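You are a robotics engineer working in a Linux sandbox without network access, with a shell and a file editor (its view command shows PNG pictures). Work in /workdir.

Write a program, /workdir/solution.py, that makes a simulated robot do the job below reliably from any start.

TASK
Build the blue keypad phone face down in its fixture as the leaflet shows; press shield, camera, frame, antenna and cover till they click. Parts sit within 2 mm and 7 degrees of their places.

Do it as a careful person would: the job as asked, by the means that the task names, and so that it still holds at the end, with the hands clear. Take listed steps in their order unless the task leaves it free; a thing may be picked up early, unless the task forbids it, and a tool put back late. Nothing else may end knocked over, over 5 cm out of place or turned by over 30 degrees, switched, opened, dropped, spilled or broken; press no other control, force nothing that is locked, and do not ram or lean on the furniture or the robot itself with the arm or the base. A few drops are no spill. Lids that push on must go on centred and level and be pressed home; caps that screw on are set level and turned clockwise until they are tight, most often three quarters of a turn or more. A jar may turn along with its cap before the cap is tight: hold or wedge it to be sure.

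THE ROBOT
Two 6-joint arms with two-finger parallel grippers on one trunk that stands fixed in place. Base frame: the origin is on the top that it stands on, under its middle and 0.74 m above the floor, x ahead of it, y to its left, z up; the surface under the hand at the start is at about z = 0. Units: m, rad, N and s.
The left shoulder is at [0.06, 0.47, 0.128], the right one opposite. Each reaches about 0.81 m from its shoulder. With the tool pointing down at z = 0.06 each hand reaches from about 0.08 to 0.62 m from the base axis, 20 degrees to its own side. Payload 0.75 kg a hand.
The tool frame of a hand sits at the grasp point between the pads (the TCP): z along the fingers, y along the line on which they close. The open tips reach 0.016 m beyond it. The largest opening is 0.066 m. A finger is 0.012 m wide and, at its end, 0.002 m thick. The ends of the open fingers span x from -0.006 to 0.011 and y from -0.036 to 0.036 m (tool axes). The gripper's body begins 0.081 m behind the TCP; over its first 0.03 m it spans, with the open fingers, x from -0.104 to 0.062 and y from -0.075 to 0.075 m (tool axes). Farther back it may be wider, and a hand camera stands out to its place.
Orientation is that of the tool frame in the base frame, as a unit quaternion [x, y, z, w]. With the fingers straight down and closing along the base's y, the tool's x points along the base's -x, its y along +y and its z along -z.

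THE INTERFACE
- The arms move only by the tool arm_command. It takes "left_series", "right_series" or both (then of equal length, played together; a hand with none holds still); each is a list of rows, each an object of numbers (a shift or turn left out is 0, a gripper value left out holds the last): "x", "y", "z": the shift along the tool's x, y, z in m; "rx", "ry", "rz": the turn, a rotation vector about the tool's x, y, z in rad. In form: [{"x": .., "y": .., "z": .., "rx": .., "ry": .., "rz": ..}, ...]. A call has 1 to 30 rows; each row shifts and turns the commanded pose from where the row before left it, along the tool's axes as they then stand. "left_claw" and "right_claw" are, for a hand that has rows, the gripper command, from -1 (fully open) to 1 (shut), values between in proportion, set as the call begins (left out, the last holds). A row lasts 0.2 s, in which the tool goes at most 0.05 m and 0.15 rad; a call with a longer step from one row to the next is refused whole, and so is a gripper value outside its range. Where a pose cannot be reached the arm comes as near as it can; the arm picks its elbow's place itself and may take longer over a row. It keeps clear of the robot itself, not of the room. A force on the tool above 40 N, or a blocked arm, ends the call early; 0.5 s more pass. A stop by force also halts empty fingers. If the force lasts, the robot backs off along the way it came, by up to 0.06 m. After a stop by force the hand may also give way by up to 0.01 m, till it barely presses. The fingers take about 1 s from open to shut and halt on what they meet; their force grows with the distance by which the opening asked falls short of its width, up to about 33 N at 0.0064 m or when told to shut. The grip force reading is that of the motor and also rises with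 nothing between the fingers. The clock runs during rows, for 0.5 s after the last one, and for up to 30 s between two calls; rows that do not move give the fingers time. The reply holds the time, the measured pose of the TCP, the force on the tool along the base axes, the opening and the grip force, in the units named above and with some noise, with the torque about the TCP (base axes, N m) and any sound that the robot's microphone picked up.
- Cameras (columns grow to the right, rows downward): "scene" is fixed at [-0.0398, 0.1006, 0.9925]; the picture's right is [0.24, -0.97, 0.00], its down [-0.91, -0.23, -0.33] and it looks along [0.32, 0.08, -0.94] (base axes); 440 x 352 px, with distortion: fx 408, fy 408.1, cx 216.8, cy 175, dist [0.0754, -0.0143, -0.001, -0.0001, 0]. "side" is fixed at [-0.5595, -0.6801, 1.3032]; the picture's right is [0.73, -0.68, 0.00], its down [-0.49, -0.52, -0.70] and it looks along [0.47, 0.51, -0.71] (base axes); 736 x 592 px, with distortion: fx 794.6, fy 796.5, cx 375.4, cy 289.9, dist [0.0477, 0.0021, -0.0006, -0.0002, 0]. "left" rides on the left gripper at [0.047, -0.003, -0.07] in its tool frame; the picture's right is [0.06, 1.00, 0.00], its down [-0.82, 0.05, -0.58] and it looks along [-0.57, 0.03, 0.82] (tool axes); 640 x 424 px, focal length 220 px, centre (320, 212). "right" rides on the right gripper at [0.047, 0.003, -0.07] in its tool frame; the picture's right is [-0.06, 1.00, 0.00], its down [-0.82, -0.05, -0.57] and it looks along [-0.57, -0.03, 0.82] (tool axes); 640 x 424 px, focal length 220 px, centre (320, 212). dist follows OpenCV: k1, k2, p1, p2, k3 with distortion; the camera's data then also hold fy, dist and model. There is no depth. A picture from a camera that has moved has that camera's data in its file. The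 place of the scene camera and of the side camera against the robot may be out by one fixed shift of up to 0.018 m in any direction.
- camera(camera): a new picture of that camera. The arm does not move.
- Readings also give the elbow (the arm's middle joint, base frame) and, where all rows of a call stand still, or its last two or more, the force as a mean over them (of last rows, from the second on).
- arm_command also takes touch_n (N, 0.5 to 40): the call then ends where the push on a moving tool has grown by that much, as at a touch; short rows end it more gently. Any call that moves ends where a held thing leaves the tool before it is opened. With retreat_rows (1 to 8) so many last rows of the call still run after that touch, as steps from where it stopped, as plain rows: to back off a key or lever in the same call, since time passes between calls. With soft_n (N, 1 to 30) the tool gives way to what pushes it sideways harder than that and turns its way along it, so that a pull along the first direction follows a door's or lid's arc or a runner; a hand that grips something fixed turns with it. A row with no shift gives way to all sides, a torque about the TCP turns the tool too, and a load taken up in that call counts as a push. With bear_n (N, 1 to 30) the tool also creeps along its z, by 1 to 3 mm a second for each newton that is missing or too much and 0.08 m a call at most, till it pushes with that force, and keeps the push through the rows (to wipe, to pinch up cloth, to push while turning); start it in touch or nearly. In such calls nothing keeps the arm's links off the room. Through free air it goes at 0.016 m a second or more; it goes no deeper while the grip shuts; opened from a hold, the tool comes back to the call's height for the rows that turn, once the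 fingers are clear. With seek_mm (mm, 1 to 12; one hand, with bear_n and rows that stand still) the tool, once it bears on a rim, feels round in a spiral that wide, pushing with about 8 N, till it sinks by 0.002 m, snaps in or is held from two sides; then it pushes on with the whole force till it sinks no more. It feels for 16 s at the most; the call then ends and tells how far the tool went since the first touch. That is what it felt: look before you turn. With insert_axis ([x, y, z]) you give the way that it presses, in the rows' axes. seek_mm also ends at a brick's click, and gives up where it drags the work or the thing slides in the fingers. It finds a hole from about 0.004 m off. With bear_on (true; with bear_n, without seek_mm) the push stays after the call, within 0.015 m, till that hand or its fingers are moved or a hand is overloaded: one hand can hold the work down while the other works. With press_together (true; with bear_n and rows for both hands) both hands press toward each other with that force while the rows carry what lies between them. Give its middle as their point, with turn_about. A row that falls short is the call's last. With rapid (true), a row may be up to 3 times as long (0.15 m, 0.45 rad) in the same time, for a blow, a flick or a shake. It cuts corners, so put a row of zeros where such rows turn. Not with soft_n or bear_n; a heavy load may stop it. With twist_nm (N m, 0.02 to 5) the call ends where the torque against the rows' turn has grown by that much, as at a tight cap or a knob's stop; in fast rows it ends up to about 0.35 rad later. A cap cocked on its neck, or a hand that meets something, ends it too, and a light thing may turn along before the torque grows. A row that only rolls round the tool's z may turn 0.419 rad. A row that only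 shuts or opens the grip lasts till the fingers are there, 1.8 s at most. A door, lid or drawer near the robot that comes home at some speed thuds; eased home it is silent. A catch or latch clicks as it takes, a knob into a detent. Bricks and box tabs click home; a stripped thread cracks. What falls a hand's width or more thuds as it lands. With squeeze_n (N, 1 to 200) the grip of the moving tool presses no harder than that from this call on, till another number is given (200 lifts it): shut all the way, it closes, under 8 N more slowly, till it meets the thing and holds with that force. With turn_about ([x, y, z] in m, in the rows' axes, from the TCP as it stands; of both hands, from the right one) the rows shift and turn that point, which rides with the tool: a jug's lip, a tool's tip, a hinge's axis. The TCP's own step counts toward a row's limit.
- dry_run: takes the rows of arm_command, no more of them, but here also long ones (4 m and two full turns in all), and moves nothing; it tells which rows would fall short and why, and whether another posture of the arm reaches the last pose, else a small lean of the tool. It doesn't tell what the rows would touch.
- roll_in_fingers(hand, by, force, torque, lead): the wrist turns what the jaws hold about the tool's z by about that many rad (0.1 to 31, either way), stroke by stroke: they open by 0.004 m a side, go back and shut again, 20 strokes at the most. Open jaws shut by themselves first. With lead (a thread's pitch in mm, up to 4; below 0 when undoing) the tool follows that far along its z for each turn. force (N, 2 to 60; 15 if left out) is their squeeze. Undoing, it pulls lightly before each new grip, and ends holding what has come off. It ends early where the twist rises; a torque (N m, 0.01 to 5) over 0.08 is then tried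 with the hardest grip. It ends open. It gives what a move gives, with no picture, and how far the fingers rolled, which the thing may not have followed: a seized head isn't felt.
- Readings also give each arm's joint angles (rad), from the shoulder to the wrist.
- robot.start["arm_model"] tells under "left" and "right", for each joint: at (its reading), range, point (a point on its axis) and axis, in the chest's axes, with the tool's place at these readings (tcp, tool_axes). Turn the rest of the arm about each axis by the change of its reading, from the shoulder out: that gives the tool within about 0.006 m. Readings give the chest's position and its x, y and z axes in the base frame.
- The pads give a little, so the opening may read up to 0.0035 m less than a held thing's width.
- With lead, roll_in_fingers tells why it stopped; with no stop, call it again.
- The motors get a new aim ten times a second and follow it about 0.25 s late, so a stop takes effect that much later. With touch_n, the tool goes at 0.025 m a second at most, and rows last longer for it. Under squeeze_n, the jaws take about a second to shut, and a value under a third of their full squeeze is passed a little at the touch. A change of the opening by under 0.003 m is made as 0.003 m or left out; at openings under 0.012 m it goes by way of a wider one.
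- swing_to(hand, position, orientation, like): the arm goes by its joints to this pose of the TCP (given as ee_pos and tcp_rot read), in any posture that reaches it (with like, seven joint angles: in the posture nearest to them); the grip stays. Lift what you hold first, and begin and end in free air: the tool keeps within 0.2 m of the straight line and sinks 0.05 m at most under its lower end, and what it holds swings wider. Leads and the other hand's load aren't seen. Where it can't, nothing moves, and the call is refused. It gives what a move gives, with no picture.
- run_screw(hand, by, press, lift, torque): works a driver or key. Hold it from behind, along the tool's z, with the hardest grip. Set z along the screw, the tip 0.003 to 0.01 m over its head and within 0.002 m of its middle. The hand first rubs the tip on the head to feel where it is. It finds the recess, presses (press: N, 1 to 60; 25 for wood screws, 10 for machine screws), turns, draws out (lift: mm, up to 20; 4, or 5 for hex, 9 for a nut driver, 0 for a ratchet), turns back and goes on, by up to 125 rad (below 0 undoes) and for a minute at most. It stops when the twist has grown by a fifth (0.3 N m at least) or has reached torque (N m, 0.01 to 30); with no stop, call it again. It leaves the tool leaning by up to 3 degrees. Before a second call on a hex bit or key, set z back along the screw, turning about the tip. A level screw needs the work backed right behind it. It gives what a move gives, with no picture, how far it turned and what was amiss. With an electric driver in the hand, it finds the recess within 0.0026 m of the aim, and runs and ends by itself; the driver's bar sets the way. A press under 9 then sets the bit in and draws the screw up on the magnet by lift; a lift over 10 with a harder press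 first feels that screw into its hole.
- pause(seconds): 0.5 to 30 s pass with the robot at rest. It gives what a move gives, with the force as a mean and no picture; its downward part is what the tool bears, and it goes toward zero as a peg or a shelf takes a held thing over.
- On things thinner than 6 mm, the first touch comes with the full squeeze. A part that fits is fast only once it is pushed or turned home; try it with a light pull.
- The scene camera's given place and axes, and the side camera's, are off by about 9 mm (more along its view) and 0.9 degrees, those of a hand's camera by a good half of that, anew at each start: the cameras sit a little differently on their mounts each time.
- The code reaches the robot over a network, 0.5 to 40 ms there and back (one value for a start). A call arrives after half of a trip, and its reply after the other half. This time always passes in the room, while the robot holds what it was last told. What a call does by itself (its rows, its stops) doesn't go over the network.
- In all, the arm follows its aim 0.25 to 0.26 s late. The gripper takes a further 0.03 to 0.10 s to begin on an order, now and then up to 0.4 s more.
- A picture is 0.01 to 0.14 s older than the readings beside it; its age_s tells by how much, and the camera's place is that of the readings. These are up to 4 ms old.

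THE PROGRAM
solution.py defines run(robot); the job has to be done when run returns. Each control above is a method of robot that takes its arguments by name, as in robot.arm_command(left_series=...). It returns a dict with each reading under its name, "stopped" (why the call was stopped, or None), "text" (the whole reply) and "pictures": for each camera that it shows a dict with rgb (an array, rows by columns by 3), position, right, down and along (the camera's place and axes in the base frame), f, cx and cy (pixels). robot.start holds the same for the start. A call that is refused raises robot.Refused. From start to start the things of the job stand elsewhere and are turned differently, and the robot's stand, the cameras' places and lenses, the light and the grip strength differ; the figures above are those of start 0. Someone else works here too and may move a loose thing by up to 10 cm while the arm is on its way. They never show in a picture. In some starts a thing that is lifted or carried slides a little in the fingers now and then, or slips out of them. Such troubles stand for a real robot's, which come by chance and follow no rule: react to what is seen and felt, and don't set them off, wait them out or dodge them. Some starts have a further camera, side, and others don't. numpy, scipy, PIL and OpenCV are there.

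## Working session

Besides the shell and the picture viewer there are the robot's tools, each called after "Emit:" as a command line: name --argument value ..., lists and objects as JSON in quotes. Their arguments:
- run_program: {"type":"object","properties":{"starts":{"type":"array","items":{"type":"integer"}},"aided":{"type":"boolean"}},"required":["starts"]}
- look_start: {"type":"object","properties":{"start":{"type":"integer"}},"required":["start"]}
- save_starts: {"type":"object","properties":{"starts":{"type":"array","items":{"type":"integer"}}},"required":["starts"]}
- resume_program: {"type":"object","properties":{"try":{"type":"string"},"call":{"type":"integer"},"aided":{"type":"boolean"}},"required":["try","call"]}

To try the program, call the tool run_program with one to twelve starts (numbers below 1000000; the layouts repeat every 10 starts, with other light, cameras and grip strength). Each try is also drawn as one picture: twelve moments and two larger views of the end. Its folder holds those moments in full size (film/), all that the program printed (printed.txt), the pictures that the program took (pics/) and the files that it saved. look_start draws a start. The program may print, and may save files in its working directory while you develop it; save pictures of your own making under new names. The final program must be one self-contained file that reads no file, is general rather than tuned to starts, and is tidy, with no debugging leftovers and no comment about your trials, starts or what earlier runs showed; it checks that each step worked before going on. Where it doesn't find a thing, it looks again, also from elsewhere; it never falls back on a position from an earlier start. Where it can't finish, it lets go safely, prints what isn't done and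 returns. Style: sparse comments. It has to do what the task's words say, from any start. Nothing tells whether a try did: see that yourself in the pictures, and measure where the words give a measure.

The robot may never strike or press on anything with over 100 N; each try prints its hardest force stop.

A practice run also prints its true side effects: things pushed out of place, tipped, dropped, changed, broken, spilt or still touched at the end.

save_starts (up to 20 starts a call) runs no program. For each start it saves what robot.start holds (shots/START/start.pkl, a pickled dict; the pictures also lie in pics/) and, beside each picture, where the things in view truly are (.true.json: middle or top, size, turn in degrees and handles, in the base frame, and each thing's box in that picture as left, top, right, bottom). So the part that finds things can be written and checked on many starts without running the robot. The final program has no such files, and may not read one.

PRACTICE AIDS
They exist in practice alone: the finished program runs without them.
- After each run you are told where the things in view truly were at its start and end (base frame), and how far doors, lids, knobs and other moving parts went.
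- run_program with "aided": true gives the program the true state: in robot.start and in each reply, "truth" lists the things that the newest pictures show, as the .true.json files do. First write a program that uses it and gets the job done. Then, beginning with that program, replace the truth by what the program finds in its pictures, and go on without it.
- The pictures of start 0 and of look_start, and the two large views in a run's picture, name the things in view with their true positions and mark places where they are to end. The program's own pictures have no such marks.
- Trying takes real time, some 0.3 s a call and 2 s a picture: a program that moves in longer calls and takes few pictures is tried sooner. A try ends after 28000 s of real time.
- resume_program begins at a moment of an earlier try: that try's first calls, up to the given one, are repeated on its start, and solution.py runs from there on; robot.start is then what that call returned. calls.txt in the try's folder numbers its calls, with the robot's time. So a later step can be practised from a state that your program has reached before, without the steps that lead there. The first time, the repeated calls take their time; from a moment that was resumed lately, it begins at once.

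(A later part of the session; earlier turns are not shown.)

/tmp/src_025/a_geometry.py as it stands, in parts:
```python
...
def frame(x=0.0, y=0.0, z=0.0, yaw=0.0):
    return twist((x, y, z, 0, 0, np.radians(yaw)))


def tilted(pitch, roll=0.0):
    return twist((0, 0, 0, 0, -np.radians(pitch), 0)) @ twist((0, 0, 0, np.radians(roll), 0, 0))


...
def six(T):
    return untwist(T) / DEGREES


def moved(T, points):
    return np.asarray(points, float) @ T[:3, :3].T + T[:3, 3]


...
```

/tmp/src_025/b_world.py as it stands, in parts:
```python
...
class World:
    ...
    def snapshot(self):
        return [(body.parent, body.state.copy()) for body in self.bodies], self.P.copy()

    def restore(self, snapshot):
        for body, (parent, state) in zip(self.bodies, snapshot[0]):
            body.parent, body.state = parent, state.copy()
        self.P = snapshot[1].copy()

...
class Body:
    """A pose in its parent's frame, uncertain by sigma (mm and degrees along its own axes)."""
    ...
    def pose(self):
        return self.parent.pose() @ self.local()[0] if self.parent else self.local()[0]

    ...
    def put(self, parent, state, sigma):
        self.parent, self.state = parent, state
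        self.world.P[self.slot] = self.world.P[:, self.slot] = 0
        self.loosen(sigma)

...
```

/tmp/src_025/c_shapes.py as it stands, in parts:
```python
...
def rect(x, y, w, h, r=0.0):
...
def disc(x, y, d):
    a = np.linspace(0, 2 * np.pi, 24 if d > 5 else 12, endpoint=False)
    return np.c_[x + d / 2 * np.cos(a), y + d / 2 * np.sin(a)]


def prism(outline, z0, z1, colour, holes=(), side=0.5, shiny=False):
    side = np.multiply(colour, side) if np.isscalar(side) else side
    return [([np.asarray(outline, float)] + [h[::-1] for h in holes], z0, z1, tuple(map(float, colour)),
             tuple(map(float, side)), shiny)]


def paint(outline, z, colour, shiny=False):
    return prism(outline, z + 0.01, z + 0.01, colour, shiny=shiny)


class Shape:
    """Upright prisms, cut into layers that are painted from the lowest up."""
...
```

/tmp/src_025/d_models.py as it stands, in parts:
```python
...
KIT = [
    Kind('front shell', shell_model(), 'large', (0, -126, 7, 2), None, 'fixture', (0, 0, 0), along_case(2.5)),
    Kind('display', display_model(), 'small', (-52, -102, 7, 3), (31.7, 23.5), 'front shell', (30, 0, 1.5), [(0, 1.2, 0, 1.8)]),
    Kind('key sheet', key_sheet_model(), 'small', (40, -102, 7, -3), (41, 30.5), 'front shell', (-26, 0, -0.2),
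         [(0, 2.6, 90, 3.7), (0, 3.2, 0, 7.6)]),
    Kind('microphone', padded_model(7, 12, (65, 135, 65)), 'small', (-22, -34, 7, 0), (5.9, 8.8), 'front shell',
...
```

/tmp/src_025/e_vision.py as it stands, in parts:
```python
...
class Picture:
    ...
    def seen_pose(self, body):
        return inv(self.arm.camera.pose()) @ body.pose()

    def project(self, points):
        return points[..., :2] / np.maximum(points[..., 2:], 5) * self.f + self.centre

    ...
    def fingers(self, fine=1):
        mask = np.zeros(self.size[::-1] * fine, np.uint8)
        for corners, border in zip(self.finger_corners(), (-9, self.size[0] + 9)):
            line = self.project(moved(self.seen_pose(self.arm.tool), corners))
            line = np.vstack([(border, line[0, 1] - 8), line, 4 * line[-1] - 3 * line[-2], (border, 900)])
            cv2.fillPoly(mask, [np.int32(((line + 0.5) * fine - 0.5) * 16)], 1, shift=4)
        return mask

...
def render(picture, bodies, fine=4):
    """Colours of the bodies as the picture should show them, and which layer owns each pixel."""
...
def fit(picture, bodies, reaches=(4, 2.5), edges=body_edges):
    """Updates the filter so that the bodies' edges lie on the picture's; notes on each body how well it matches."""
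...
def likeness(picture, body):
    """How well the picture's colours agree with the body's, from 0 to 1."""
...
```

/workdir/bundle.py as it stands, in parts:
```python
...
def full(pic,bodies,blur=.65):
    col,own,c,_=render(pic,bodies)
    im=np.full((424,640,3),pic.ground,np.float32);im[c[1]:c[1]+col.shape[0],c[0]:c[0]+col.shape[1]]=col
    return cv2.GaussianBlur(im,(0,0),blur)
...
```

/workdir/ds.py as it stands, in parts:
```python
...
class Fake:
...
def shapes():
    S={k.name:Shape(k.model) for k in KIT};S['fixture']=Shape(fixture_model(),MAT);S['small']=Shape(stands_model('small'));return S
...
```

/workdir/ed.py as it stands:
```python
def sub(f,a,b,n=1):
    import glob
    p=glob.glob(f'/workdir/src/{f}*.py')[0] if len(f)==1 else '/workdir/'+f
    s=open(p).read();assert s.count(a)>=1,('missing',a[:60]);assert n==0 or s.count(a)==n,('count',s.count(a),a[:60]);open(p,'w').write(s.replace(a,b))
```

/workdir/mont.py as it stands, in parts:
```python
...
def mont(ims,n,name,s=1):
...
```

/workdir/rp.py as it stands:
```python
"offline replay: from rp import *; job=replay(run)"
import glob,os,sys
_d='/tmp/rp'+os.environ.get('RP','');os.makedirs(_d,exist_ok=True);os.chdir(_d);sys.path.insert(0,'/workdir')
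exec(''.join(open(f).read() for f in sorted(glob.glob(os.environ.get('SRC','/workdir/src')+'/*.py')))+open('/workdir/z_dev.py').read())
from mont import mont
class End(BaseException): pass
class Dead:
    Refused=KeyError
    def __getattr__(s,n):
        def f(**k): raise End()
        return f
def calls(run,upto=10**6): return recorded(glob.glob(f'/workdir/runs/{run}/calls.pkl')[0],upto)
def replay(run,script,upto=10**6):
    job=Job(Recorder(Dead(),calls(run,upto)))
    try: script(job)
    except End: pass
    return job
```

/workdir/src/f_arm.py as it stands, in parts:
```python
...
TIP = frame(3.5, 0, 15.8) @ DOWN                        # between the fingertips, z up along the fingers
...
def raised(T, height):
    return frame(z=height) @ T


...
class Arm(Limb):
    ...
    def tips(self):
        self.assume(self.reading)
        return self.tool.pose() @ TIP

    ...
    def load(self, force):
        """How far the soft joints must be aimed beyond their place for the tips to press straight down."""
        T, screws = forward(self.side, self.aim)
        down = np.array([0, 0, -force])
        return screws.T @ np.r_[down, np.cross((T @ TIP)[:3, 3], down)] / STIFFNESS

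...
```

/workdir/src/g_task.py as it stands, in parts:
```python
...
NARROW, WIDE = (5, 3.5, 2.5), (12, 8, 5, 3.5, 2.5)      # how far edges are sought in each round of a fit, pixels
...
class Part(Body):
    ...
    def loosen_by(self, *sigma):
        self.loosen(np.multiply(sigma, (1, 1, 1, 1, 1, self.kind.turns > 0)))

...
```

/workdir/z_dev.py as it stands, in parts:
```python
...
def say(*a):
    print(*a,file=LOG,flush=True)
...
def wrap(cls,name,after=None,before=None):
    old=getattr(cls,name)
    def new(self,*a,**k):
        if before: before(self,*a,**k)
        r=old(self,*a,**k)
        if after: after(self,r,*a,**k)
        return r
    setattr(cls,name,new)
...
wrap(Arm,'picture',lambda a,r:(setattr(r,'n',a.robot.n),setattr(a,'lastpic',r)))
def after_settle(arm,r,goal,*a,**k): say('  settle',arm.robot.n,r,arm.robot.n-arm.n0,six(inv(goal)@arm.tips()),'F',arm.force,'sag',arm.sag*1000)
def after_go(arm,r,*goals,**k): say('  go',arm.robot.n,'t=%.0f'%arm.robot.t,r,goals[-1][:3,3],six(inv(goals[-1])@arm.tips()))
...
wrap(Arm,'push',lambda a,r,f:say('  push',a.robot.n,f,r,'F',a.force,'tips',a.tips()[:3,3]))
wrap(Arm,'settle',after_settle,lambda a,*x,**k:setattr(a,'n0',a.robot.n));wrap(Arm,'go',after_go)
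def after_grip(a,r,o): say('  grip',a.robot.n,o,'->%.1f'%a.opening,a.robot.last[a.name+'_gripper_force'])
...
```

```bash
cd /workdir; cat > t48.py <<'E'
import pickle,numpy as np,glob
exec(''.join(open(f).read() for f in sorted(glob.glob('/workdir/src/*.py'))))
np.set_printoptions(precision=1,suppress=True,linewidth=200)
W=sum((pickle.load(open(f,'rb')) for f in('w1.pkl','w2.pkl','w3.pkl')),[])
print(len(W),sorted({w['run'] for w in W}))
prev=None
for w in W:
    a=w['ref'] if w['k']==0 else prev
    d=six(inv(a)@w['after']);prev=w['after']
    if norm(d[:3])>.8 or norm(d[3:5])>2.5: print(w['run'],w['n'],w['k'],w['name'],d,w['truth'] and (w['truth']['tilt'],))
E
python t48.py
```

```text
835 ['024_start1', '024_start2', '024_start6', '024_start7', '025_start10', '025_start11', '025_start13', '025_start6', '025_start8', '025_start9']
024_start1 118 0 key sheet [-0.   0.9  0.9  0.1  0.6  0.2] (0,)
024_start1 464 0 motor [ 0.2 -0.1  2.4  0.   6.1  0. ] (0,)
024_start1 468 2 motor [ 0.4  0.  -0.8 -0.  -3.9  0. ] (7,)
024_start1 483 0 motor [-0.9 -0.1  2.3  0.1 -5.8  0. ] (0,)
024_start1 485 1 motor [ 0.9 -0.  -0.9 -0.  -0.3  0. ] (6,)
024_start1 591 0 antenna [-0.6 -0.  -0.7  0.   0.3 -0. ] (0,)
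024_start2 123 0 key sheet [-0.   0.8  0.2 -0.2  0.1  0.1] (1,)
024_start2 182 3 microphone [ 0.4 -0.1  1.2  0.1 -7.9 -0.2] (1,)
024_start2 492 0 motor [-0.1 -0.   2.  -0.1  8.   0. ] (0,)
024_start6 106 0 key sheet [ 0.   0.9  0.2  0.   0.1 -0. ] (0,)
024_start6 367 0 torch [-0.8  0.  -0.3  0.  -0.1 -0. ] (0,)
024_start6 393 0 motor [ 2.   0.  -1.3 -0.   7.2  0. ] (0,)
024_start6 395 1 motor [-1.7 -0.2  0.1 -0.1 -6.2 -0. ] (8,)
024_start7 85 0 display [-1.3 -0.  -0.7 -0.1  0.1  0.2] (0,)
024_start7 297 0 shield [ 0.9 -0.1  0.3 -0.1  0.2 -0.1] (0,)
024_start7 487 1 motor [ 1.5  0.1  2.4 -0.   7.5 -0. ] (1,)
024_start7 567 0 battery [ 1.2 -0.  -0.2  0.1 -0.4 -0.2] (0,)
025_start6 131 0 microphone [ 1.   0.   0.3 -0.   0.1  0. ] (1,)
025_start6 284 0 camera [ 1.2 -0.1 -2.5  0.2  8.9  0.1] (0,)
025_start6 286 1 camera [ 1.3  0.1 -1.  -0.1 -6.1  0.1] (9,)
025_start6 420 0 camera [-3.1  0.1 -1.1 -0.2 14.8 -0.1] (15,)
025_start8 475 3 motor [ 0.9  0.  -1.8 -0.1  3.7 -0. ] (0,)
025_start8 576 3 battery [ 0.8 -0.1 -0.1  0.2  2.5  0.1] (2,)
025_start9 75 0 display [-1.1  0.  -0.6 -0.4  0.2  0.4] (0,)
025_start9 100 0 key sheet [-0.   0.9  0.4  0.2  0.7 -0.3] (0,)
025_start9 256 0 shield [-1.5 -0.  -0.2  0.   0.2  0.1] (1,)
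025_start9 423 0 motor [ 0.   0.   3.6 -0.1  6.2  0. ] (0,)
025_start9 425 1 motor [ 0.5 -0.  -1.8 -0.  -6.   0. ] (6,)
025_start9 468 0 ringer [-1.3 -0.1 -0.4 -0.  -0.1 -0. ] (0,)
025_start9 492 0 battery [-0.9  0.   0.2  0.2 -0.2 -0.2] (1,)
025_start9 512 0 battery [-1.7  0.   0.2  0.   0.   0.3] (0,)
025_start11 225 0 main board [-1.1 -0.   0.2 -0.   0.1  0.1] (0,)
025_start11 439 0 motor [-1.9  0.  -0.7 -0.2 -3.8  0. ] (0,)
025_start11 446 3 motor [ 1.4 -0.  -0.2  0.1  3.1  0. ] (4,)
025_start11 543 0 battery [ 0.8 -0.   0.2 -0.1 -0.2 -0.1] (1,)
025_start13 139 3 microphone [ 0.3 -0.   0.8  0.  -5.2 -0.1] (0,)
025_start13 268 1 camera [-2.2  0.  -0.9 -0.1 -1.  -0.2] (1,)
025_start13 273 3 camera [ 1.8  0.1 -1.3 -0.  12.1  0.2] (1,)
025_start13 419 1 motor [ 1.4 -0.1 -0.4  0.1  0.2  0. ] (1,)
025_start13 463 0 ringer [-0.9 -0.  -0.3  0.  -0.1  0. ] (0,)
025_start13 492 1 battery [ 0.4  0.  -0.8 -0.2 -0.4  0. ] (1,)
025_start13 520 3 battery [ 1.   0.1 -2.1  0.5 -2.7  0.3] (3,)
025_start13 523 4 battery [ 0.2 -0.   0.5  0.3 -2.7 -0.2] (3,)
025_start10 53 0 front shell [-0.8 -0.  -0.   0.1  0.1 -0.2] (0,)
```

```bash
cd /workdir; cat > wd.py <<'E'
"watch dataset"
from ds import *
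W=sum((pickle.load(open('/workdir/'+f,'rb')) for f in('w1.pkl','w2.pkl','w3.pkl')),[])
def wscene(w,S,state=None):
    L=dict(w);L['shot']=dict(w['shot'],rgb=cv2.imdecode(w['shot']['rgb'],1));wo=World();arm=Fake(L,wo);pic=Picture(L['shot'],arm)
    B={n:Body(wo,None,L['poses'][n].copy(),(.1,.1,.1,.05,.05,.1),S[n]) for n in L['bodies'] if n!=w['name']}
    kind=next(k for k in KIT if k.name==w['name']);p=Part(wo,kind,arm.tool);p.shape=S[w['name']];p.put(arm.tool,(w['ref'] if state is None else state).copy(),np.zeros(6));B[w['name']]=p
    return wo,pic,B,p
def tile(pic,B,p,half,n=200,label=''):
    T=pic.seen_pose(p);c=moved(T,(0,0,p.shape.top/2));u,v=pic.project(c);r=half*pic.f/c[2];s=n/2/r
    M=np.array([[s,0,n/2-s*u],[0,s,n/2-s*v]]);im=cv2.warpAffine(pic.rgb,M,(n,n),flags=cv2.INTER_CUBIC)
    big=Picture.__new__(Picture);big.__dict__=dict(pic.__dict__);big.f=pic.f*s;big.centre=pic.centre*s+M[:,2];big.size=np.array([n,n])
    col,own,k,_=render(big,list(B.values()),2);mod=np.full((n,n,3),200,np.float32);mod[k[1]:k[1]+len(col),k[0]:k[0]+col.shape[1]]=col
    mod[big.fingers()>0]=45
    o=np.uint8(255*(np.clip(np.vstack([im,mod]),0,255)/255)**.65);cv2.putText(o,label,(2,12),0,.4,(255,0,255),1);return o
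E
cat > t49.py <<'E'
from wd import *
S=shapes();name=sys.argv[1];ims=[]
for w in W:
    if w['name']==name and w['k'] in eval(sys.argv[2]):
        wo,pic,B,p=wscene(w,S);ims.append(tile(pic,B,p,10,180,'%s:%d'%(w['run'][9:],w['n'])))
mont(ims[:16],8,'w')
E
python -W ignore t49.py motor '(0,)'
```

```text
Traceback (most recent call last):
  File "/workdir/t49.py", line 1, in <module>
    from wd import *
  File "/workdir/wd.py", line 2, in <module>
    from ds import *
  File "/workdir/ds.py", line 2, in <module>
    from rp import *
  File "/workdir/rp.py", line 4, in <module>
    exec(''.join(open(f).read() for f in sorted(glob.glob(os.environ.get('SRC','/workdir/src')+'/*.py')))+open('/workdir/z_dev.py').read())
    ~~~~^^^^^^^^^^^^^^^^^^^^^^^^^^^^^^^^^^^^^^^^^^^^^^^^^^^^^^^^^^^^^^^^^^^^^^^^^^^^^^^^^^^^^^^^^^^^^^^^^^^^^^^^^^^^^^^^^^^^^^^^^^^^^^^^^^^
  File "<string>", line 1482, in <module>
  File "<string>", line 1428, in wrap
AttributeError: type object 'Arm' has no attribute 'settle'
```

View /workdir/v/w.png

```text
The path /workdir/v/w.png does not exist. Please provide a valid path.
```

```bash
cd /workdir; python - <<'E'
from ed import sub
sub('z_dev.py',"""def after_settle(arm,r,goal,*a,**k): say('  settle',arm.robot.n,r,arm.robot.n-arm.n0,six(inv(goal)@arm.tips()),'F',arm.force,'sag',arm.sag*1000)""","""def after_settle(arm,r,goal,*a,**k): say('  settle',arm.robot.n,r,arm.tries,six(inv(goal())@arm.tips()),'F',arm.force,'sag',arm.sag*1000)""")
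sub('z_dev.py',"""wrap(Arm,'settle',after_settle,lambda a,*x,**k:setattr(a,'n0',a.robot.n));""","""wrap(Arm,'approach',after_settle,lambda a,*x,**k:setattr(a,'tries',0));wrap(Arm,'learn',lambda a,r,g:setattr(a,'tries',getattr(a,'tries',0)+(g==.8)));""")
E
python -W ignore t49.py motor '(0,)'
```

```text
(no output)
```

View /workdir/v/w.png

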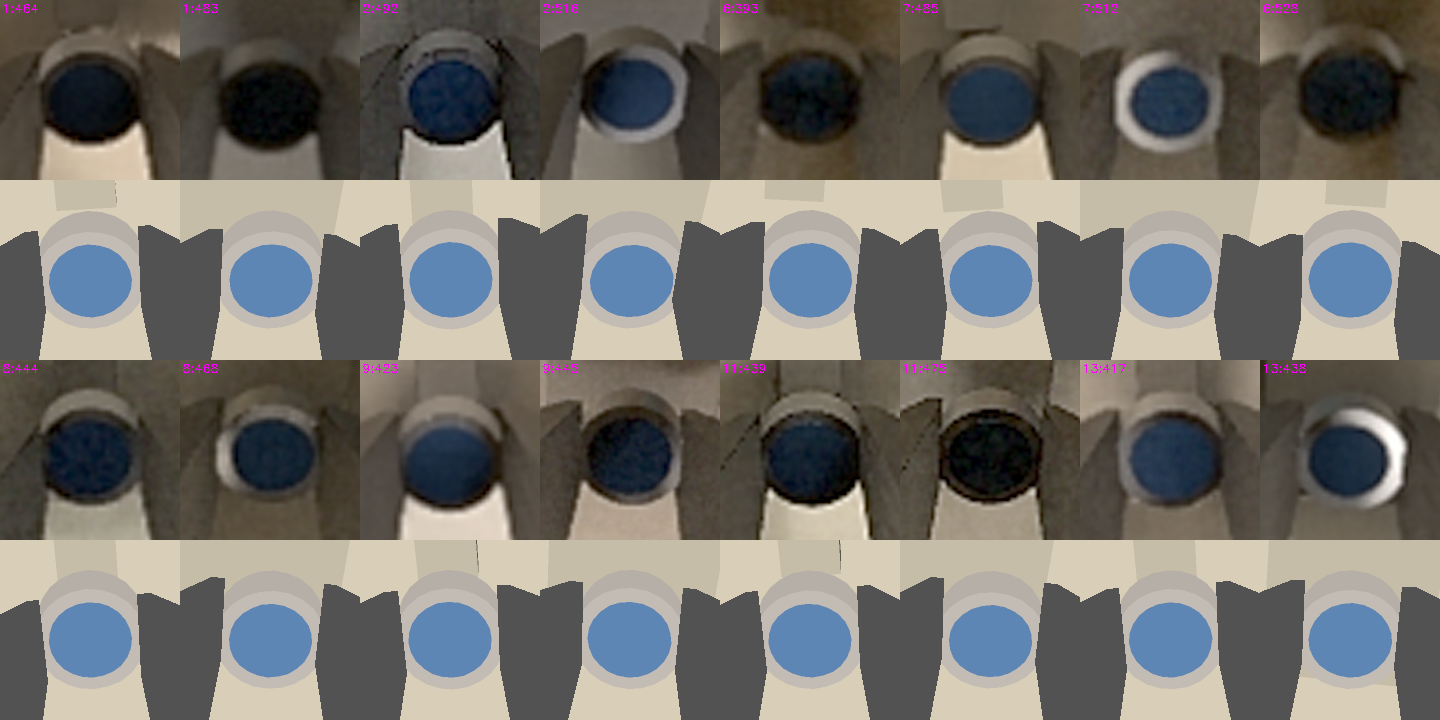

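```bash
cd /workdir; python -W ignore t49.py camera '(0,1,3)'; ls runs | tr '\n' ' '; for r in 018 019 020 021 022 023; do python -W ignore sm.py $r 'SLID' 2>/dev/null | cut -c1-260; done | head -60
```

```text
002_start0 003_start0 004_start0 005_start1 006_start16 006_start4 006_start7 007_start2 007_start3 008_start0 008_start16 008_start2 009_start16 009_start2 010_start0 011_start0 011_start2 012_start2 013_start2 014_start0 014_start2 014_start7 015_start0 015_start7 016_start0 016_start7 017_start2 017_start3 017_start5 017_start7 018_start5 018_start7 019_start5 020_start1 020_start2 020_start3 020_start4 020_start6 020_start7 021_start1 022_start2 023_start7 024_start1 024_start2 024_start6 024_start7 025_start10 025_start11 025_start13 025_start6 025_start8 025_start9 == 018_start5 
== 018_start7 
== 019_start5 
== 020_start1 Not fitted: display, key sheet, microphone, earpiece, main board, shield, camera, inner frame, torch
END 143 cpu 52
== 020_start2 Not fitted: earpiece, main board, shield, camera, inner frame, torch, motor, ringer, battery, antenn
END 403 cpu 123
microp 141 | PICKr 2+1 m57,47,51 g[0 -2.1] | PLACr 1 m37,28 SLID[1.9 0 -1.5 1.0 -0.2] | PICK 2+2 m77,77,74 g[-2.5 -2.2] | PLAC 4+1+2+1 m59,59,64,56,64 SLID[-2.3 -0.1 -0.9 0.1 -6.7] r[-0.5 1.8 4.1] F2 | SEAT  m67 [0.1 0 0 0 0 0] T[5.9 -5.4 0.6]
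== 020_start3 The phone is built.
END 581 cpu 81
motor 378 | PICKr 2+1 m54,48,46 g[0.4 -3.1] | PLACr 2 m36,31 SLID[-1.5 0 -3.0 -2.4 -0.1] | PICK 1+1 m71,72,66 g[-0.8 -3.0] | PLAC 3 m66,63 r[-0.3 0.6 0.5] F4 | SEAT  m71 [0.2 0.2 0 0 0 0] T[0.7 -2.3 0.2]
back c 542 | PICK 2+2 m69,77,59 g[-1.7 -6.2] | PLAC 3+1 m75,76,82 SLID[-0.3 0 -8.7 0.4 0.9] r[0.3 0.1 -0.1] F4 | SEAT  m73 [-0.1 0.1 0 -0.2 0 0.1] T[1.0 -2.3 0] | PRES 1 m74 19N
== 020_start4 The phone is built.
END 711 cpu 90
microp 161 | PICKr 1+3 m67,56,55 g[-0.1 -1.7] | PLACr 1 m42,33 | PICK 3+1 m72,74,81 g[-0.8 -2.3] | PLAC 2+2+1+1 m60,54,63,50,35 SLID[-0.5 0 -0.3 -0.4 -14.0] r[-0.2 0.5 3.9] F10 | SEAT  m65 [0 0 0.1 0 0 0.2] T[2.8 0.1 0.5]
motor 448 | PICKr 1+3 m67,61,60 g[0.7 0.2] | PLACr 2+1 m63,45,32 SLID[-1.4 0 -1.1 -3.7 -0.1] | PICK 1+2 m80,79,72 g[0.9 -1.4] | PLAC 3 m65,73 r[-1.1 0.6 1.3] F5 | SEAT  m83 [0 0 0 0 0 0] T[3.0 -0.4 -0.3]
== 020_start6 Not fitted: motor, ringer, battery, antenna, back cover.
END 570 cpu 109
motor 367 | PICK  m41 g[1.1 -39.7] ##the motor is not where it was | SEEK@370 0.40(272 0.49(273 0.39(222 ##confirm False 0.39 [271.6 -57.2 9.2] -90 lean 1 true [271. -62. 13.] -111.0 0 ##confirm True 0.43 [236. 14.5 8.4] -89 lean 0 true [271. -62. 13.] -111.0 
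== 020_start7 Not fitted: camera, inner frame, torch, motor, ringer, battery, antenna, back cover.
END 447 cpu 119
== 021_start1 
== 022_start2 
== 023_start7 
```

View /workdir/v/w.png

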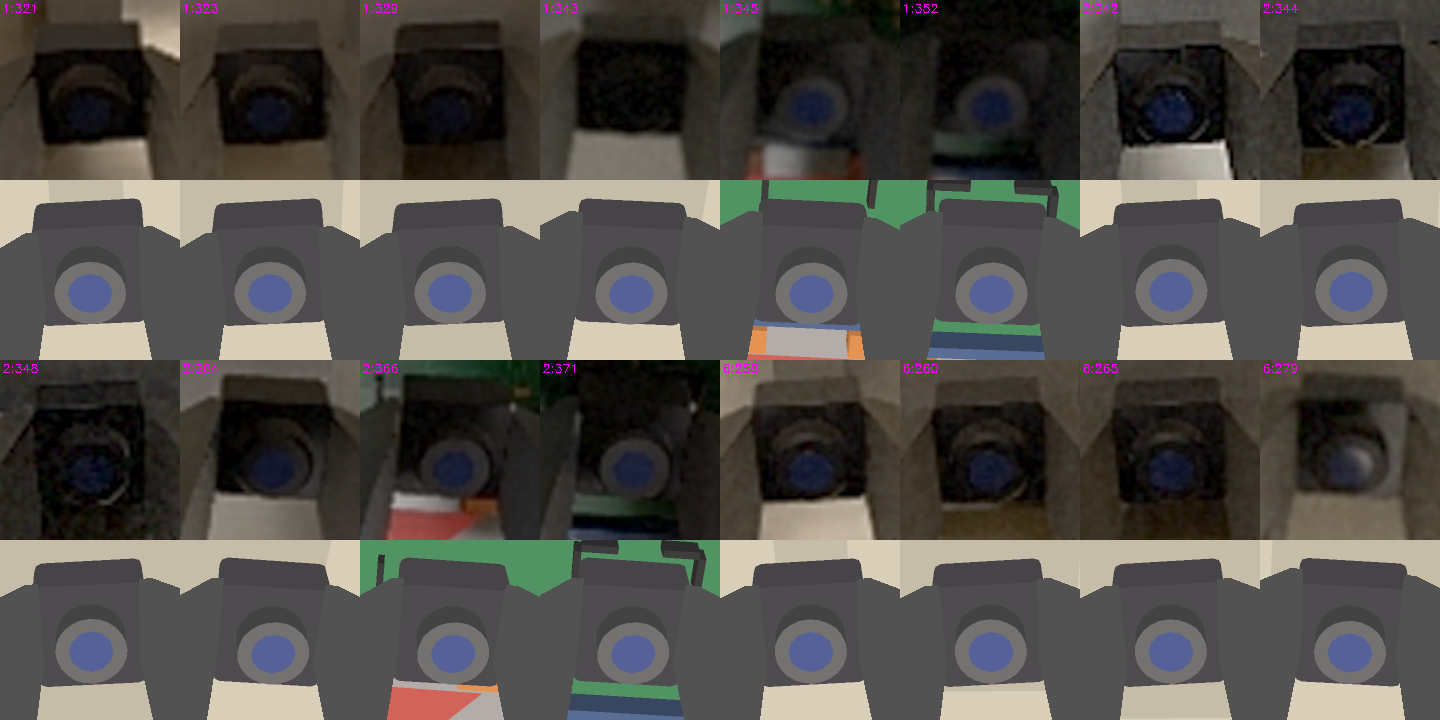

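```bash
cd /workdir; cat >> wd.py <<'E'
def trial(w,S,delta,slipf,cert=True):
    "believed pose = ref moved by delta (tip frame: x, z, pitch); gives still and loose results"
    tips=inv(TIP)@w['ref'];c=moved(tips,(0,0,S[w['name']].top/2))
    D=frame(*c)@frame(delta[0],0,delta[1])@tilted(delta[2])@inv(frame(*c))
    wo,pic,B,p=wscene(w,S,TIP@D@tips);bodies=list(B.values())
    free=1-np.abs((inv(p.state)@TIP)[:2,1]);slip=slipf(free,p)
    def err():
        e=inv(TIP)@p.state@inv(tips);return np.r_[(moved(e,c)-c)[[0,2]],-six(e)[4]]
    p.loosen_by(*np.maximum(.06*slip,(.25,.25,.2,0,0,0)));fit(pic,bodies,NARROW);a=(p.match,p.seen,likeness(pic,p),*err())
    p.loosen_by(*slip);fit(pic,bodies,WIDE[:-1]);fit(pic,bodies,WIDE[-1:]);b=(p.match,p.seen,likeness(pic,p),*err())
    return a+b
OLD=lambda free,p:np.r_[0.2+2.3*free,2,5-4.5*free,.7]
NEW=lambda free,p:np.r_[0.2+2.3*free,2,2-1.5*free,.7]
def batch(name,S,slipf,every=1):
    rng=np.random.default_rng(0);R=[]
    for w in [w for w in W if w['name']==name and not(w['run']=='025_start13' and name=='camera' and 268<=w['n']<280) and not (w['run']=='025_start6' and name=='camera' and w['n']>400)][::every]:
        a=rng.uniform(0,2*np.pi);r=rng.uniform(1.5,3)
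        R.append([trial(w,S,d,slipf) for d in((0,0,0),(r*np.cos(a),r*np.sin(a),0),(0,r,0))])
    return np.array(R)
def report(R,label=''):
    m0,s0,l0,m1,s1,l1=(R[...,i] for i in(0,1,2,6,7,8));e0,e1=R[...,3:6],R[...,9:12]
    acc=m1>m0+.04+.3/np.sqrt(s1+1);e=np.where(acc[...,None],e1,e0)
    bad=lambda e:(np.abs(e[...,0])>.9)|(np.abs(e[...,1])>1.5)|(np.abs(e[...,2])>5)
    print(label,len(R),'match %.2f/%.0f like %.2f'%(m0[:,0].mean(),s0[:,0].mean(),l0[:,0].mean()),'loose bias',np.median(e1[:,0],0),'loose bad',bad(e1).mean(0),'accept',acc.mean(0),'bad',bad(e).mean(0),flush=True)
E
cat > t50.py <<'E'
from wd import *
S=shapes()
def motor(ring,wall,blue=(55,95,150)): return prism(disc(0,0,12),0,5.1,ring,side=wall,shiny=True)+paint(disc(0,0,9),5.1,blue)
def cam(body,wall,ring,rwall,sh,blue=(48,58,115)): return prism(rect(0,0,12,12,.8),0,6.7,body,side=wall,shiny=sh)+prism(disc(0,0,7.6),6.7,10.3,ring,side=rwall,shiny=sh)+paint(disc(0,0,4.7),10.3,blue)
if sys.argv[1]=='m':
    report(batch('motor',S,OLD),'old');report(batch('motor',S,NEW),'old, less tilt')
    for ring,wall in(((60,56,54),(150,140,130)),((100,95,90),(160,150,140)),((125,118,110),(180,170,160)),((170,160,150),(100,95,90))):
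        S['motor']=Shape(motor(ring,wall));report(batch('motor',S,NEW),str((ring,wall)))
else:
    report(batch('camera',S,OLD),'old');report(batch('camera',S,NEW),'old, less tilt')
    for a in(((42,40,42),.85,(76,73,73),.45,True),((30,29,30),(60,56,52),(55,53,53),(30,29,30),True),((30,29,30),(60,56,52),(30,29,30),(30,29,30),True),((30,29,30),(60,56,52),(55,53,53),(55,53,53),True)):
        S['camera']=Shape(cam(*a));report(batch('camera',S,NEW),str(a))
E
(RP=1 OMP_NUM_THREADS=1 python -W ignore t50.py m > /tmp/o1 2>&1 &) ; time RP=2 OMP_NUM_THREADS=1 python -W ignore t50.py c; sleep 5; cat /tmp/o1
```

```text
old 77 match 0.45/44 like 0.77 loose bias [ 0.52 -0.73 -0.48] loose bad [0.31 0.57 0.36] accept [0.06 0.53 0.58] bad [0.03 0.7  0.6 ]
old, less tilt 77 match 0.45/43 like 0.77 loose bias [ 0.57 -0.81 -0.18] loose bad [0.32 0.6  0.3 ] accept [0.06 0.53 0.57] bad [0.03 0.7  0.55]
((42, 40, 42), 0.85, (76, 73, 73), 0.45, True) 77 match 0.51/43 like 0.77 loose bias [ 0.59 -0.81 -0.64] loose bad [0.3  0.57 0.34] accept [0.04 0.61 0.65] bad [0.01 0.68 0.51]
((30, 29, 30), (60, 56, 52), (55, 53, 53), (30, 29, 30), True) 77 match 0.53/50 like 0.81 loose bias [ 0.59 -0.71 -0.76] loose bad [0.29 0.56 0.26] accept [0.03 0.57 0.53] bad [0.01 0.68 0.55]
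((30, 29, 30), (60, 56, 52), (30, 29, 30), (30, 29, 30), True) 77 match 0.55/38 like 0.79 loose bias [ 0.45 -0.61 -0.39] loose bad [0.34 0.58 0.35] accept [0.09 0.51 0.47] bad [0.05 0.69 0.6 ]
((30, 29, 30), (60, 56, 52), (55, 53, 53), (55, 53, 53), True) 77 match 0.48/53 like 0.80 loose bias [ 0.72 -0.65 -0.21] loose bad [0.43 0.64 0.36] accept [0.1  0.49 0.42] bad [0.1  0.71 0.66]
old 68 match 0.60/26 like 0.89 loose bias [-0.23  0.1   0.57] loose bad [0.28 0.49 0.72] accept [0.12 0.63 0.56] bad [0.12 0.59 0.88]
old, less tilt 68 match 0.60/26 like 0.89 loose bias [-0.27  0.07  0.19] loose bad [0.25 0.5  0.66] accept [0.09 0.6  0.51] bad [0.07 0.6  0.85]
((60, 56, 54), (150, 140, 130)) 68 match 0.54/39 like 0.86 loose bias [ 0.94 -0.27  0.37] loose bad [0.56 0.65 0.62] accept [0.25 0.53 0.41] bad [0.22 0.74 0.78]
((100, 95, 90), (160, 150, 140)) 68 match 0.46/33 like 0.87 loose bias [ 1.04 -0.18  0.21] loose bad [0.63 0.68 0.68] accept [0.31 0.57 0.4 ] bad [0.31 0.76 0.81]
((125, 118, 110), (180, 170, 160)) 68 match 0.58/36 like 0.89 loose bias [ 0.07 -0.21 -0.11] loose bad [0.35 0.65 0.62] accept [0.07 0.59 0.53] bad [0.04 0.69 0.74]
((170, 160, 150), (100, 95, 90)) 68 match 0.67/36 like 0.89 loose bias [-0.12  0.13  0.36] loose bad [0.21 0.35 0.71] accept [0.06 0.56 0.4 ] bad [0.06 0.53 0.81]
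real	5m22.148s
user	5m16.708s
sys	0m0.725s
```

```bash
cd /workdir; cat > t51.py <<'E'
from wd import *
print(W[40]['truth'])
prev=None
for w in W:
    t=w['truth']
    if not t or 'box' not in t: continue
    b=np.array(t['box'])
    if w['k'] and prev is not None and np.abs(b-prev).max()>1: print(w['run'],w['n'],w['k'],w['name'],prev,b-prev,t['tilt'])
    prev=b
E
python -W ignore t51.py | head -70
```

```text
{'name': 'camera module', 'centre': [0.348, -0.152, 0.039], 'size': [0.012, 0.012, 0.011], 'yaw': -60.0, 'tilt': 0, 'foot_top_z': [0.034, 0.045]}
```

```bash
cd /workdir; cat > t52.py <<'E'
from wd import *
S=shapes();ims=[]
for w in W:
    if w['run']=='025_start13' and (w['name']=='camera' and w['n']<300 or w['name']=='battery'):
        wo,pic,B,p=wscene(w,S);ims.append(tile(pic,B,p,10 if w['name']=='camera' else 42,200,'%d k%d'%(w['n'],w['k'])))
        t=w['truth'];print(w['n'],w['name'],w['k'],np.r_[t['centre'][:2],t['foot_top_z'][0]]*1000-p.pose()[:3,3],t['tilt'],six(inv(w['ref'])@w['after']))
mont(ims[:21],7,'w')
E
python -W ignore t52.py
```

```text
266 camera 0 [-1.24 -1.53  0.37] 0 [ 0.6   0.02 -0.2  -0.09  0.11  0.01]
268 camera 1 [-0.73 -2.14 -2.06] 1 [-1.56  0.06 -1.09 -0.16 -0.86 -0.15]
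271 camera 2 [-0.76 -1.78 -1.49] 1 [-1.72  0.06 -1.44 -0.15 -1.14 -0.14]
273 camera 3 [ 0.17 -2.19 -1.54] 1 [ 0.08  0.1  -2.67 -0.15 10.98  0.1 ]
275 camera 4 [ 0.31 -1.25 -2.53] 11 [ 0.35  0.09 -2.23 -0.11 11.4   0.21]
299 camera 0 [-0.1  -1.16  1.24] 1 [-0.01 -0.    0.02  0.18 -0.02  0.01]
490 battery 0 [-0.36 -0.36  1.59] 0 [-0.39 -0.05  0.28  0.13 -0.27 -0.26]
492 battery 1 [ 0.76 -0.56 -2.11] 1 [ 0.   -0.02 -0.53 -0.05 -0.7  -0.22]
495 battery 2 [-0.29  0.17 -1.42] 1 [ 0.08 -0.01 -1.01 -0.12 -0.89 -0.23]
497 battery 3 [-0.03 -0.22 -1.87] 1 [-0.01 -0.01 -1.37 -0.05 -0.92 -0.25]
510 battery 0 [-0.32 -1.4   0.31] 0 [ 0.14 -0.04 -0.1   0.13 -0.17  0.08]
512 battery 1 [ 0.44 -1.89 -0.32] 1 [ 0.15 -0.04 -0.08  0.17 -0.18  0.1 ]
515 battery 2 [ 0.68 -1.38 -0.46] 1 [ 0.1  -0.03  0.02  0.18  0.    0.14]
520 battery 3 [ 0.51 -1.79 -2.87] 3 [ 1.07  0.07 -2.1   0.66 -2.73  0.4 ]
523 battery 4 [ 1.35 -1.65 -2.62] 3 [ 1.28  0.05 -1.64  1.02 -5.47  0.19]
525 battery 5 [ 1.07 -1.4  -0.88] 0 [ 1.19  0.07 -1.66  1.01 -5.22  0.21]
```

View /workdir/v/w.png

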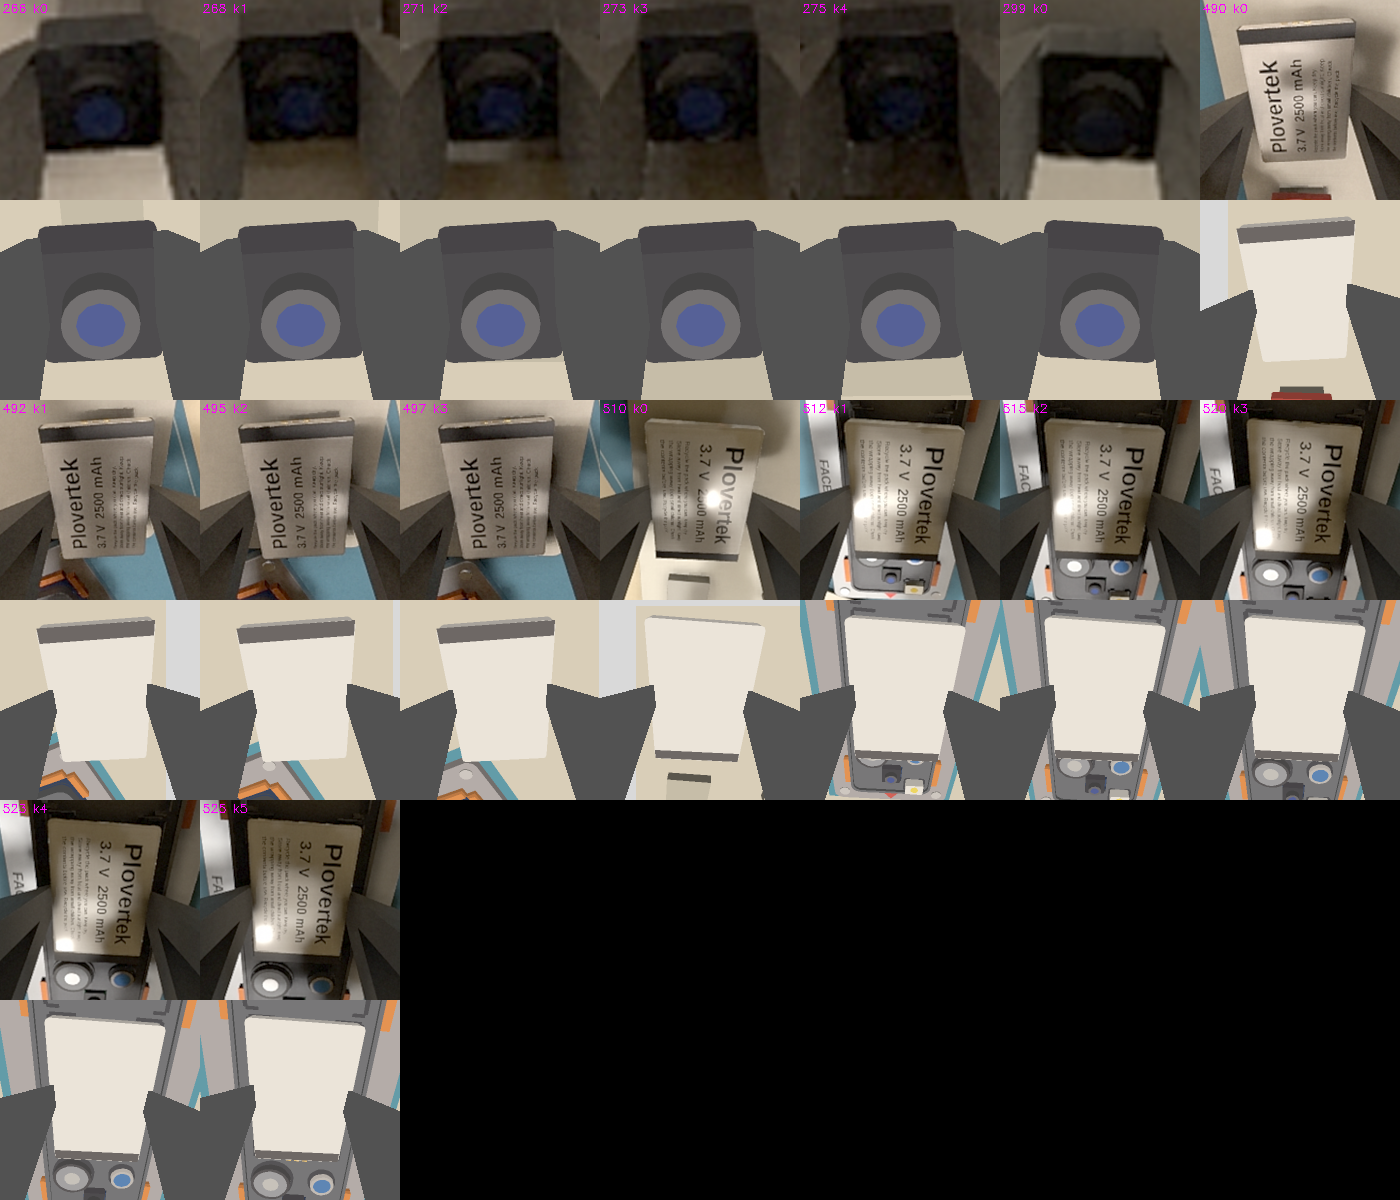

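```bash
cd /workdir; cat > t53.py <<'E'
from wd import *
S=shapes()
S['motor']=Shape(prism(disc(0,0,12),0,5.1,(170,160,150),side=.6,shiny=True)+paint(disc(0,0,9),5.1,(55,95,150)))
S['camera']=Shape(prism(rect(0,0,12,12,.8),0,6.7,(30,29,30),side=(60,56,52),shiny=True)+prism(disc(0,0,7.6),6.7,10.3,(55,53,53),side=.55,shiny=True)+paint(disc(0,0,4.7),10.3,(48,58,115)))
def hyp(w,delta):
    tips=inv(TIP)@w['ref'];c=moved(tips,(0,0,S[w['name']].top/2))
    D=frame(*c)@frame(delta[0],0,delta[1])@tilted(delta[2])@inv(frame(*c))
    wo,pic,B,p=wscene(w,S,TIP@D@tips);bodies=list(B.values());out=[]
    free=1-np.abs((inv(p.state)@TIP)[:2,1]);before=wo.snapshot()
    for sink,x,z,t in((0,.3,.2,.3),(0,1.2,.5,1.5),(2.8,.5,.7,2)):
        wo.restore(before);p.state=inv(p.parent.pose())@raised(p.pose(),-sink)
        p.loosen_by(*(.15+x*free),z,*(.2+t*(1-free)),.3);fit(pic,bodies,NARROW)
        e=inv(TIP)@p.state@inv(tips)
        out.append((p.match,p.seen,likeness(pic,p),*(moved(e,c)-c)[[0,2]],-six(e)[4]))
    return out
rng=np.random.default_rng(0);R=[]
for i,w in enumerate(W):
    if i%2!=int(sys.argv[1]) or w['run']=='025_start13' or (w['run']=='025_start6' and w['name']=='camera' and w['n']>400): continue
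    R.append((w['name'],w['run'],w['n'],np.array([hyp(w,d) for d in((0,0,0),(0,rng.uniform(2,3.5),rng.uniform(-3,3)))])))
pickle.dump(R,open('/workdir/h%s.pkl'%sys.argv[1],'wb'))
E
(RP=1 OMP_NUM_THREADS=1 python -W ignore t53.py 0 > /tmp/o1 2>&1 &) ; time RP=2 OMP_NUM_THREADS=1 python -W ignore t53.py 1; sleep 20; cat /tmp/o1; ls -la h?.pkl
```

```text
-rw-r--r-- 1 agent agent 127341 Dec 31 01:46 h0.pkl
-rw-r--r-- 1 agent agent 127002 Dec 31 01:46 h1.pkl
real	3m47.276s
user	3m43.934s
sys	0m0.584s
```

```bash
cd /workdir; cat > t54.py <<'E'
import pickle,numpy as np
np.set_printoptions(precision=2,suppress=True,linewidth=200)
R=pickle.load(open('h0.pkl','rb'))+pickle.load(open('h1.pkl','rb'))
names=list(dict.fromkeys(r[0] for r in R))
bad=lambda e:(np.abs(e[...,0])>.8)|(np.abs(e[...,1])>1.5)|(np.abs(e[...,2])>4)
for n in names:
    A=np.array([r[3] for r in R if r[0]==n]);m=A[...,0];s=A[...,1];e=A[...,3:]
    q=lambda x:np.percentile(x,[5,50,95])
    print('%-11s'%n,len(A),'seen %3d'%s[:,0,0].mean(),'m',m[:,0,0].mean().round(2),'| none: h1-h0',q(m[:,0,1]-m[:,0,0]),'h2-h0',q(m[:,0,2]-m[:,0,0]),'| slid: h2-h0',q(m[:,1,2]-m[:,1,0]),'h2-h1',q(m[:,1,2]-m[:,1,1]))
for a,b,c,d in((.02,.3,.02,.3),(.04,.3,.02,.2),(.03,.6,.02,.3),(.02,1,.02,.3),(.02,1,.03,.4),(9,1,.02,.3)):
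    out=[];tot=[]
    for n in names:
        A=np.array([r[3] for r in R if r[0]==n]);m=A[...,0];s=A[...,1];e=A[...,3:]
        sc=m-np.array([0,a,c])-np.array([0,b,d])/np.sqrt(s+1);k=sc.argmax(2)
        E=np.take_along_axis(e,k[...,None,None],2)[:,:,0];out.append('%s %d/%d'%(n[:4],*(100*bad(E).mean(0))));tot.append(bad(E))
    print(a,b,c,d,np.vstack(tot).mean(0),' '.join(out))
E
python t54.py
```

```text
front shell 36 seen 821 m 0.54 | none: h1-h0 [-0.01 -0.    0.01] h2-h0 [-0.01 -0.    0.01] | slid: h2-h0 [0.   0.13 0.24] h2-h1 [-0.01  0.01  0.16]
display     36 seen 275 m 0.64 | none: h1-h0 [-0.03 -0.    0.02] h2-h0 [-0.04  0.    0.1 ] | slid: h2-h0 [-0.04  0.07  0.28] h2-h1 [-0.03  0.04  0.24]
key sheet   62 seen 432 m 0.77 | none: h1-h0 [-0.02  0.    0.03] h2-h0 [-0.06  0.    0.02] | slid: h2-h0 [-0.01  0.03  0.12] h2-h1 [-0.03 -0.    0.04]
microphone  59 seen  32 m 0.58 | none: h1-h0 [-0.04  0.    0.08] h2-h0 [-0.39  0.01  0.09] | slid: h2-h0 [-0.04  0.13  0.27] h2-h1 [-0.06  0.02  0.17]
earpiece    36 seen  31 m 0.76 | none: h1-h0 [-0.03  0.    0.05] h2-h0 [-0.09 -0.    0.02] | slid: h2-h0 [0.03 0.18 0.58] h2-h1 [-0.02  0.04  0.45]
main board  37 seen 557 m 0.68 | none: h1-h0 [-0.01 -0.    0.01] h2-h0 [-0.01 -0.    0.01] | slid: h2-h0 [0.02 0.11 0.24] h2-h1 [-0.01  0.01  0.2 ]
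shield      62 seen 112 m 0.71 | none: h1-h0 [-0.02  0.    0.02] h2-h0 [-0.25 -0.    0.06] | slid: h2-h0 [0.   0.05 0.34] h2-h1 [0.   0.05 0.27]
camera      72 seen  50 m 0.53 | none: h1-h0 [-0.03 -0.    0.04] h2-h0 [-0.28  0.    0.04] | slid: h2-h0 [-0.    0.09  0.2 ] h2-h1 [-0.01  0.03  0.15]
inner frame 42 seen 1181 m 0.62 | none: h1-h0 [-0.    0.    0.01] h2-h0 [-0.    0.    0.01] | slid: h2-h0 [-0.    0.01  0.27] h2-h1 [-0.01  0.    0.24]
torch       64 seen  35 m 0.71 | none: h1-h0 [-0.03  0.    0.03] h2-h0 [-0.1  -0.    0.05] | slid: h2-h0 [-0.    0.13  0.49] h2-h1 [-0.01  0.03  0.48]
motor       60 seen  35 m 0.66 | none: h1-h0 [-0.03  0.    0.03] h2-h0 [-0.12 -0.01  0.04] | slid: h2-h0 [-0.06  0.03  0.4 ] h2-h1 [-0.05  0.01  0.39]
ringer      36 seen  87 m 0.73 | none: h1-h0 [-0.01  0.    0.02] h2-h0 [-0.03 -0.    0.02] | slid: h2-h0 [-0.03  0.    0.47] h2-h1 [-0.04  0.    0.46]
battery     65 seen 199 m 0.78 | none: h1-h0 [-0.03  0.    0.03] h2-h0 [-0.18 -0.01  0.02] | slid: h2-h0 [-0.01  0.11  0.33] h2-h1 [-0.01  0.03  0.25]
antenna     48 seen 197 m 0.64 | none: h1-h0 [-0.01  0.    0.01] h2-h0 [-0.01  0.    0.01] | slid: h2-h0 [-0.01  0.02  0.32] h2-h1 [-0.01  0.01  0.31]
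back cover  32 seen 334 m 0.77 | none: h1-h0 [-0.01  0.    0.01] h2-h0 [-0.2  -0.01  0.01] | slid: h2-h0 [-0.01  0.21  0.33] h2-h1 [-0.02  0.01  0.23]
0.02 0.3 0.02 0.3 [0.13 0.48] fron 2/11 disp 27/63 key  27/53 micr 20/50 earp 2/36 main 10/13 shie 24/54 came 2/43 inne 0/28 torc 7/45 moto 1/75 ring 11/97 batt 27/30 ante 8/75 back 0/18
0.04 0.3 0.02 0.2 [0.13 0.41] fron 2/11 disp 27/52 key  29/62 micr 20/38 earp 2/16 main 10/13 shie 25/45 came 4/30 inne 0/28 torc 9/32 moto 3/58 ring 11/94 batt 27/30 ante 8/66 back 0/18
0.03 0.6 0.02 0.3 [0.13 0.45] fron 2/11 disp 27/58 key  29/62 micr 20/42 earp 2/25 main 10/16 shie 24/54 came 2/37 inne 0/28 torc 7/35 moto 1/61 ring 11/97 batt 27/32 ante 8/70 back 0/18
0.02 1 0.02 0.3 [0.13 0.44] fron 2/11 disp 27/58 key  29/62 micr 20/40 earp 2/25 main 10/16 shie 24/54 came 2/37 inne 0/28 torc 7/35 moto 1/61 ring 11/97 batt 27/32 ante 8/70 back 0/18
0.02 1 0.03 0.4 [0.12 0.52] fron 2/13 disp 27/63 key  29/72 micr 16/47 earp 2/33 main 10/21 shie 22/67 came 1/48 inne 0/30 torc 6/46 moto 0/71 ring 11/100 batt 27/35 ante 8/79 back 0/18
9 1 0.02 0.3 [0.13 0.45] fron 2/11 disp 27/58 key  29/62 micr 20/40 earp 2/25 main 10/16 shie 24/54 came 2/37 inne 0/28 torc 7/35 moto 1/61 ring 11/97 batt 27/33 ante 8/70 back 0/18
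```

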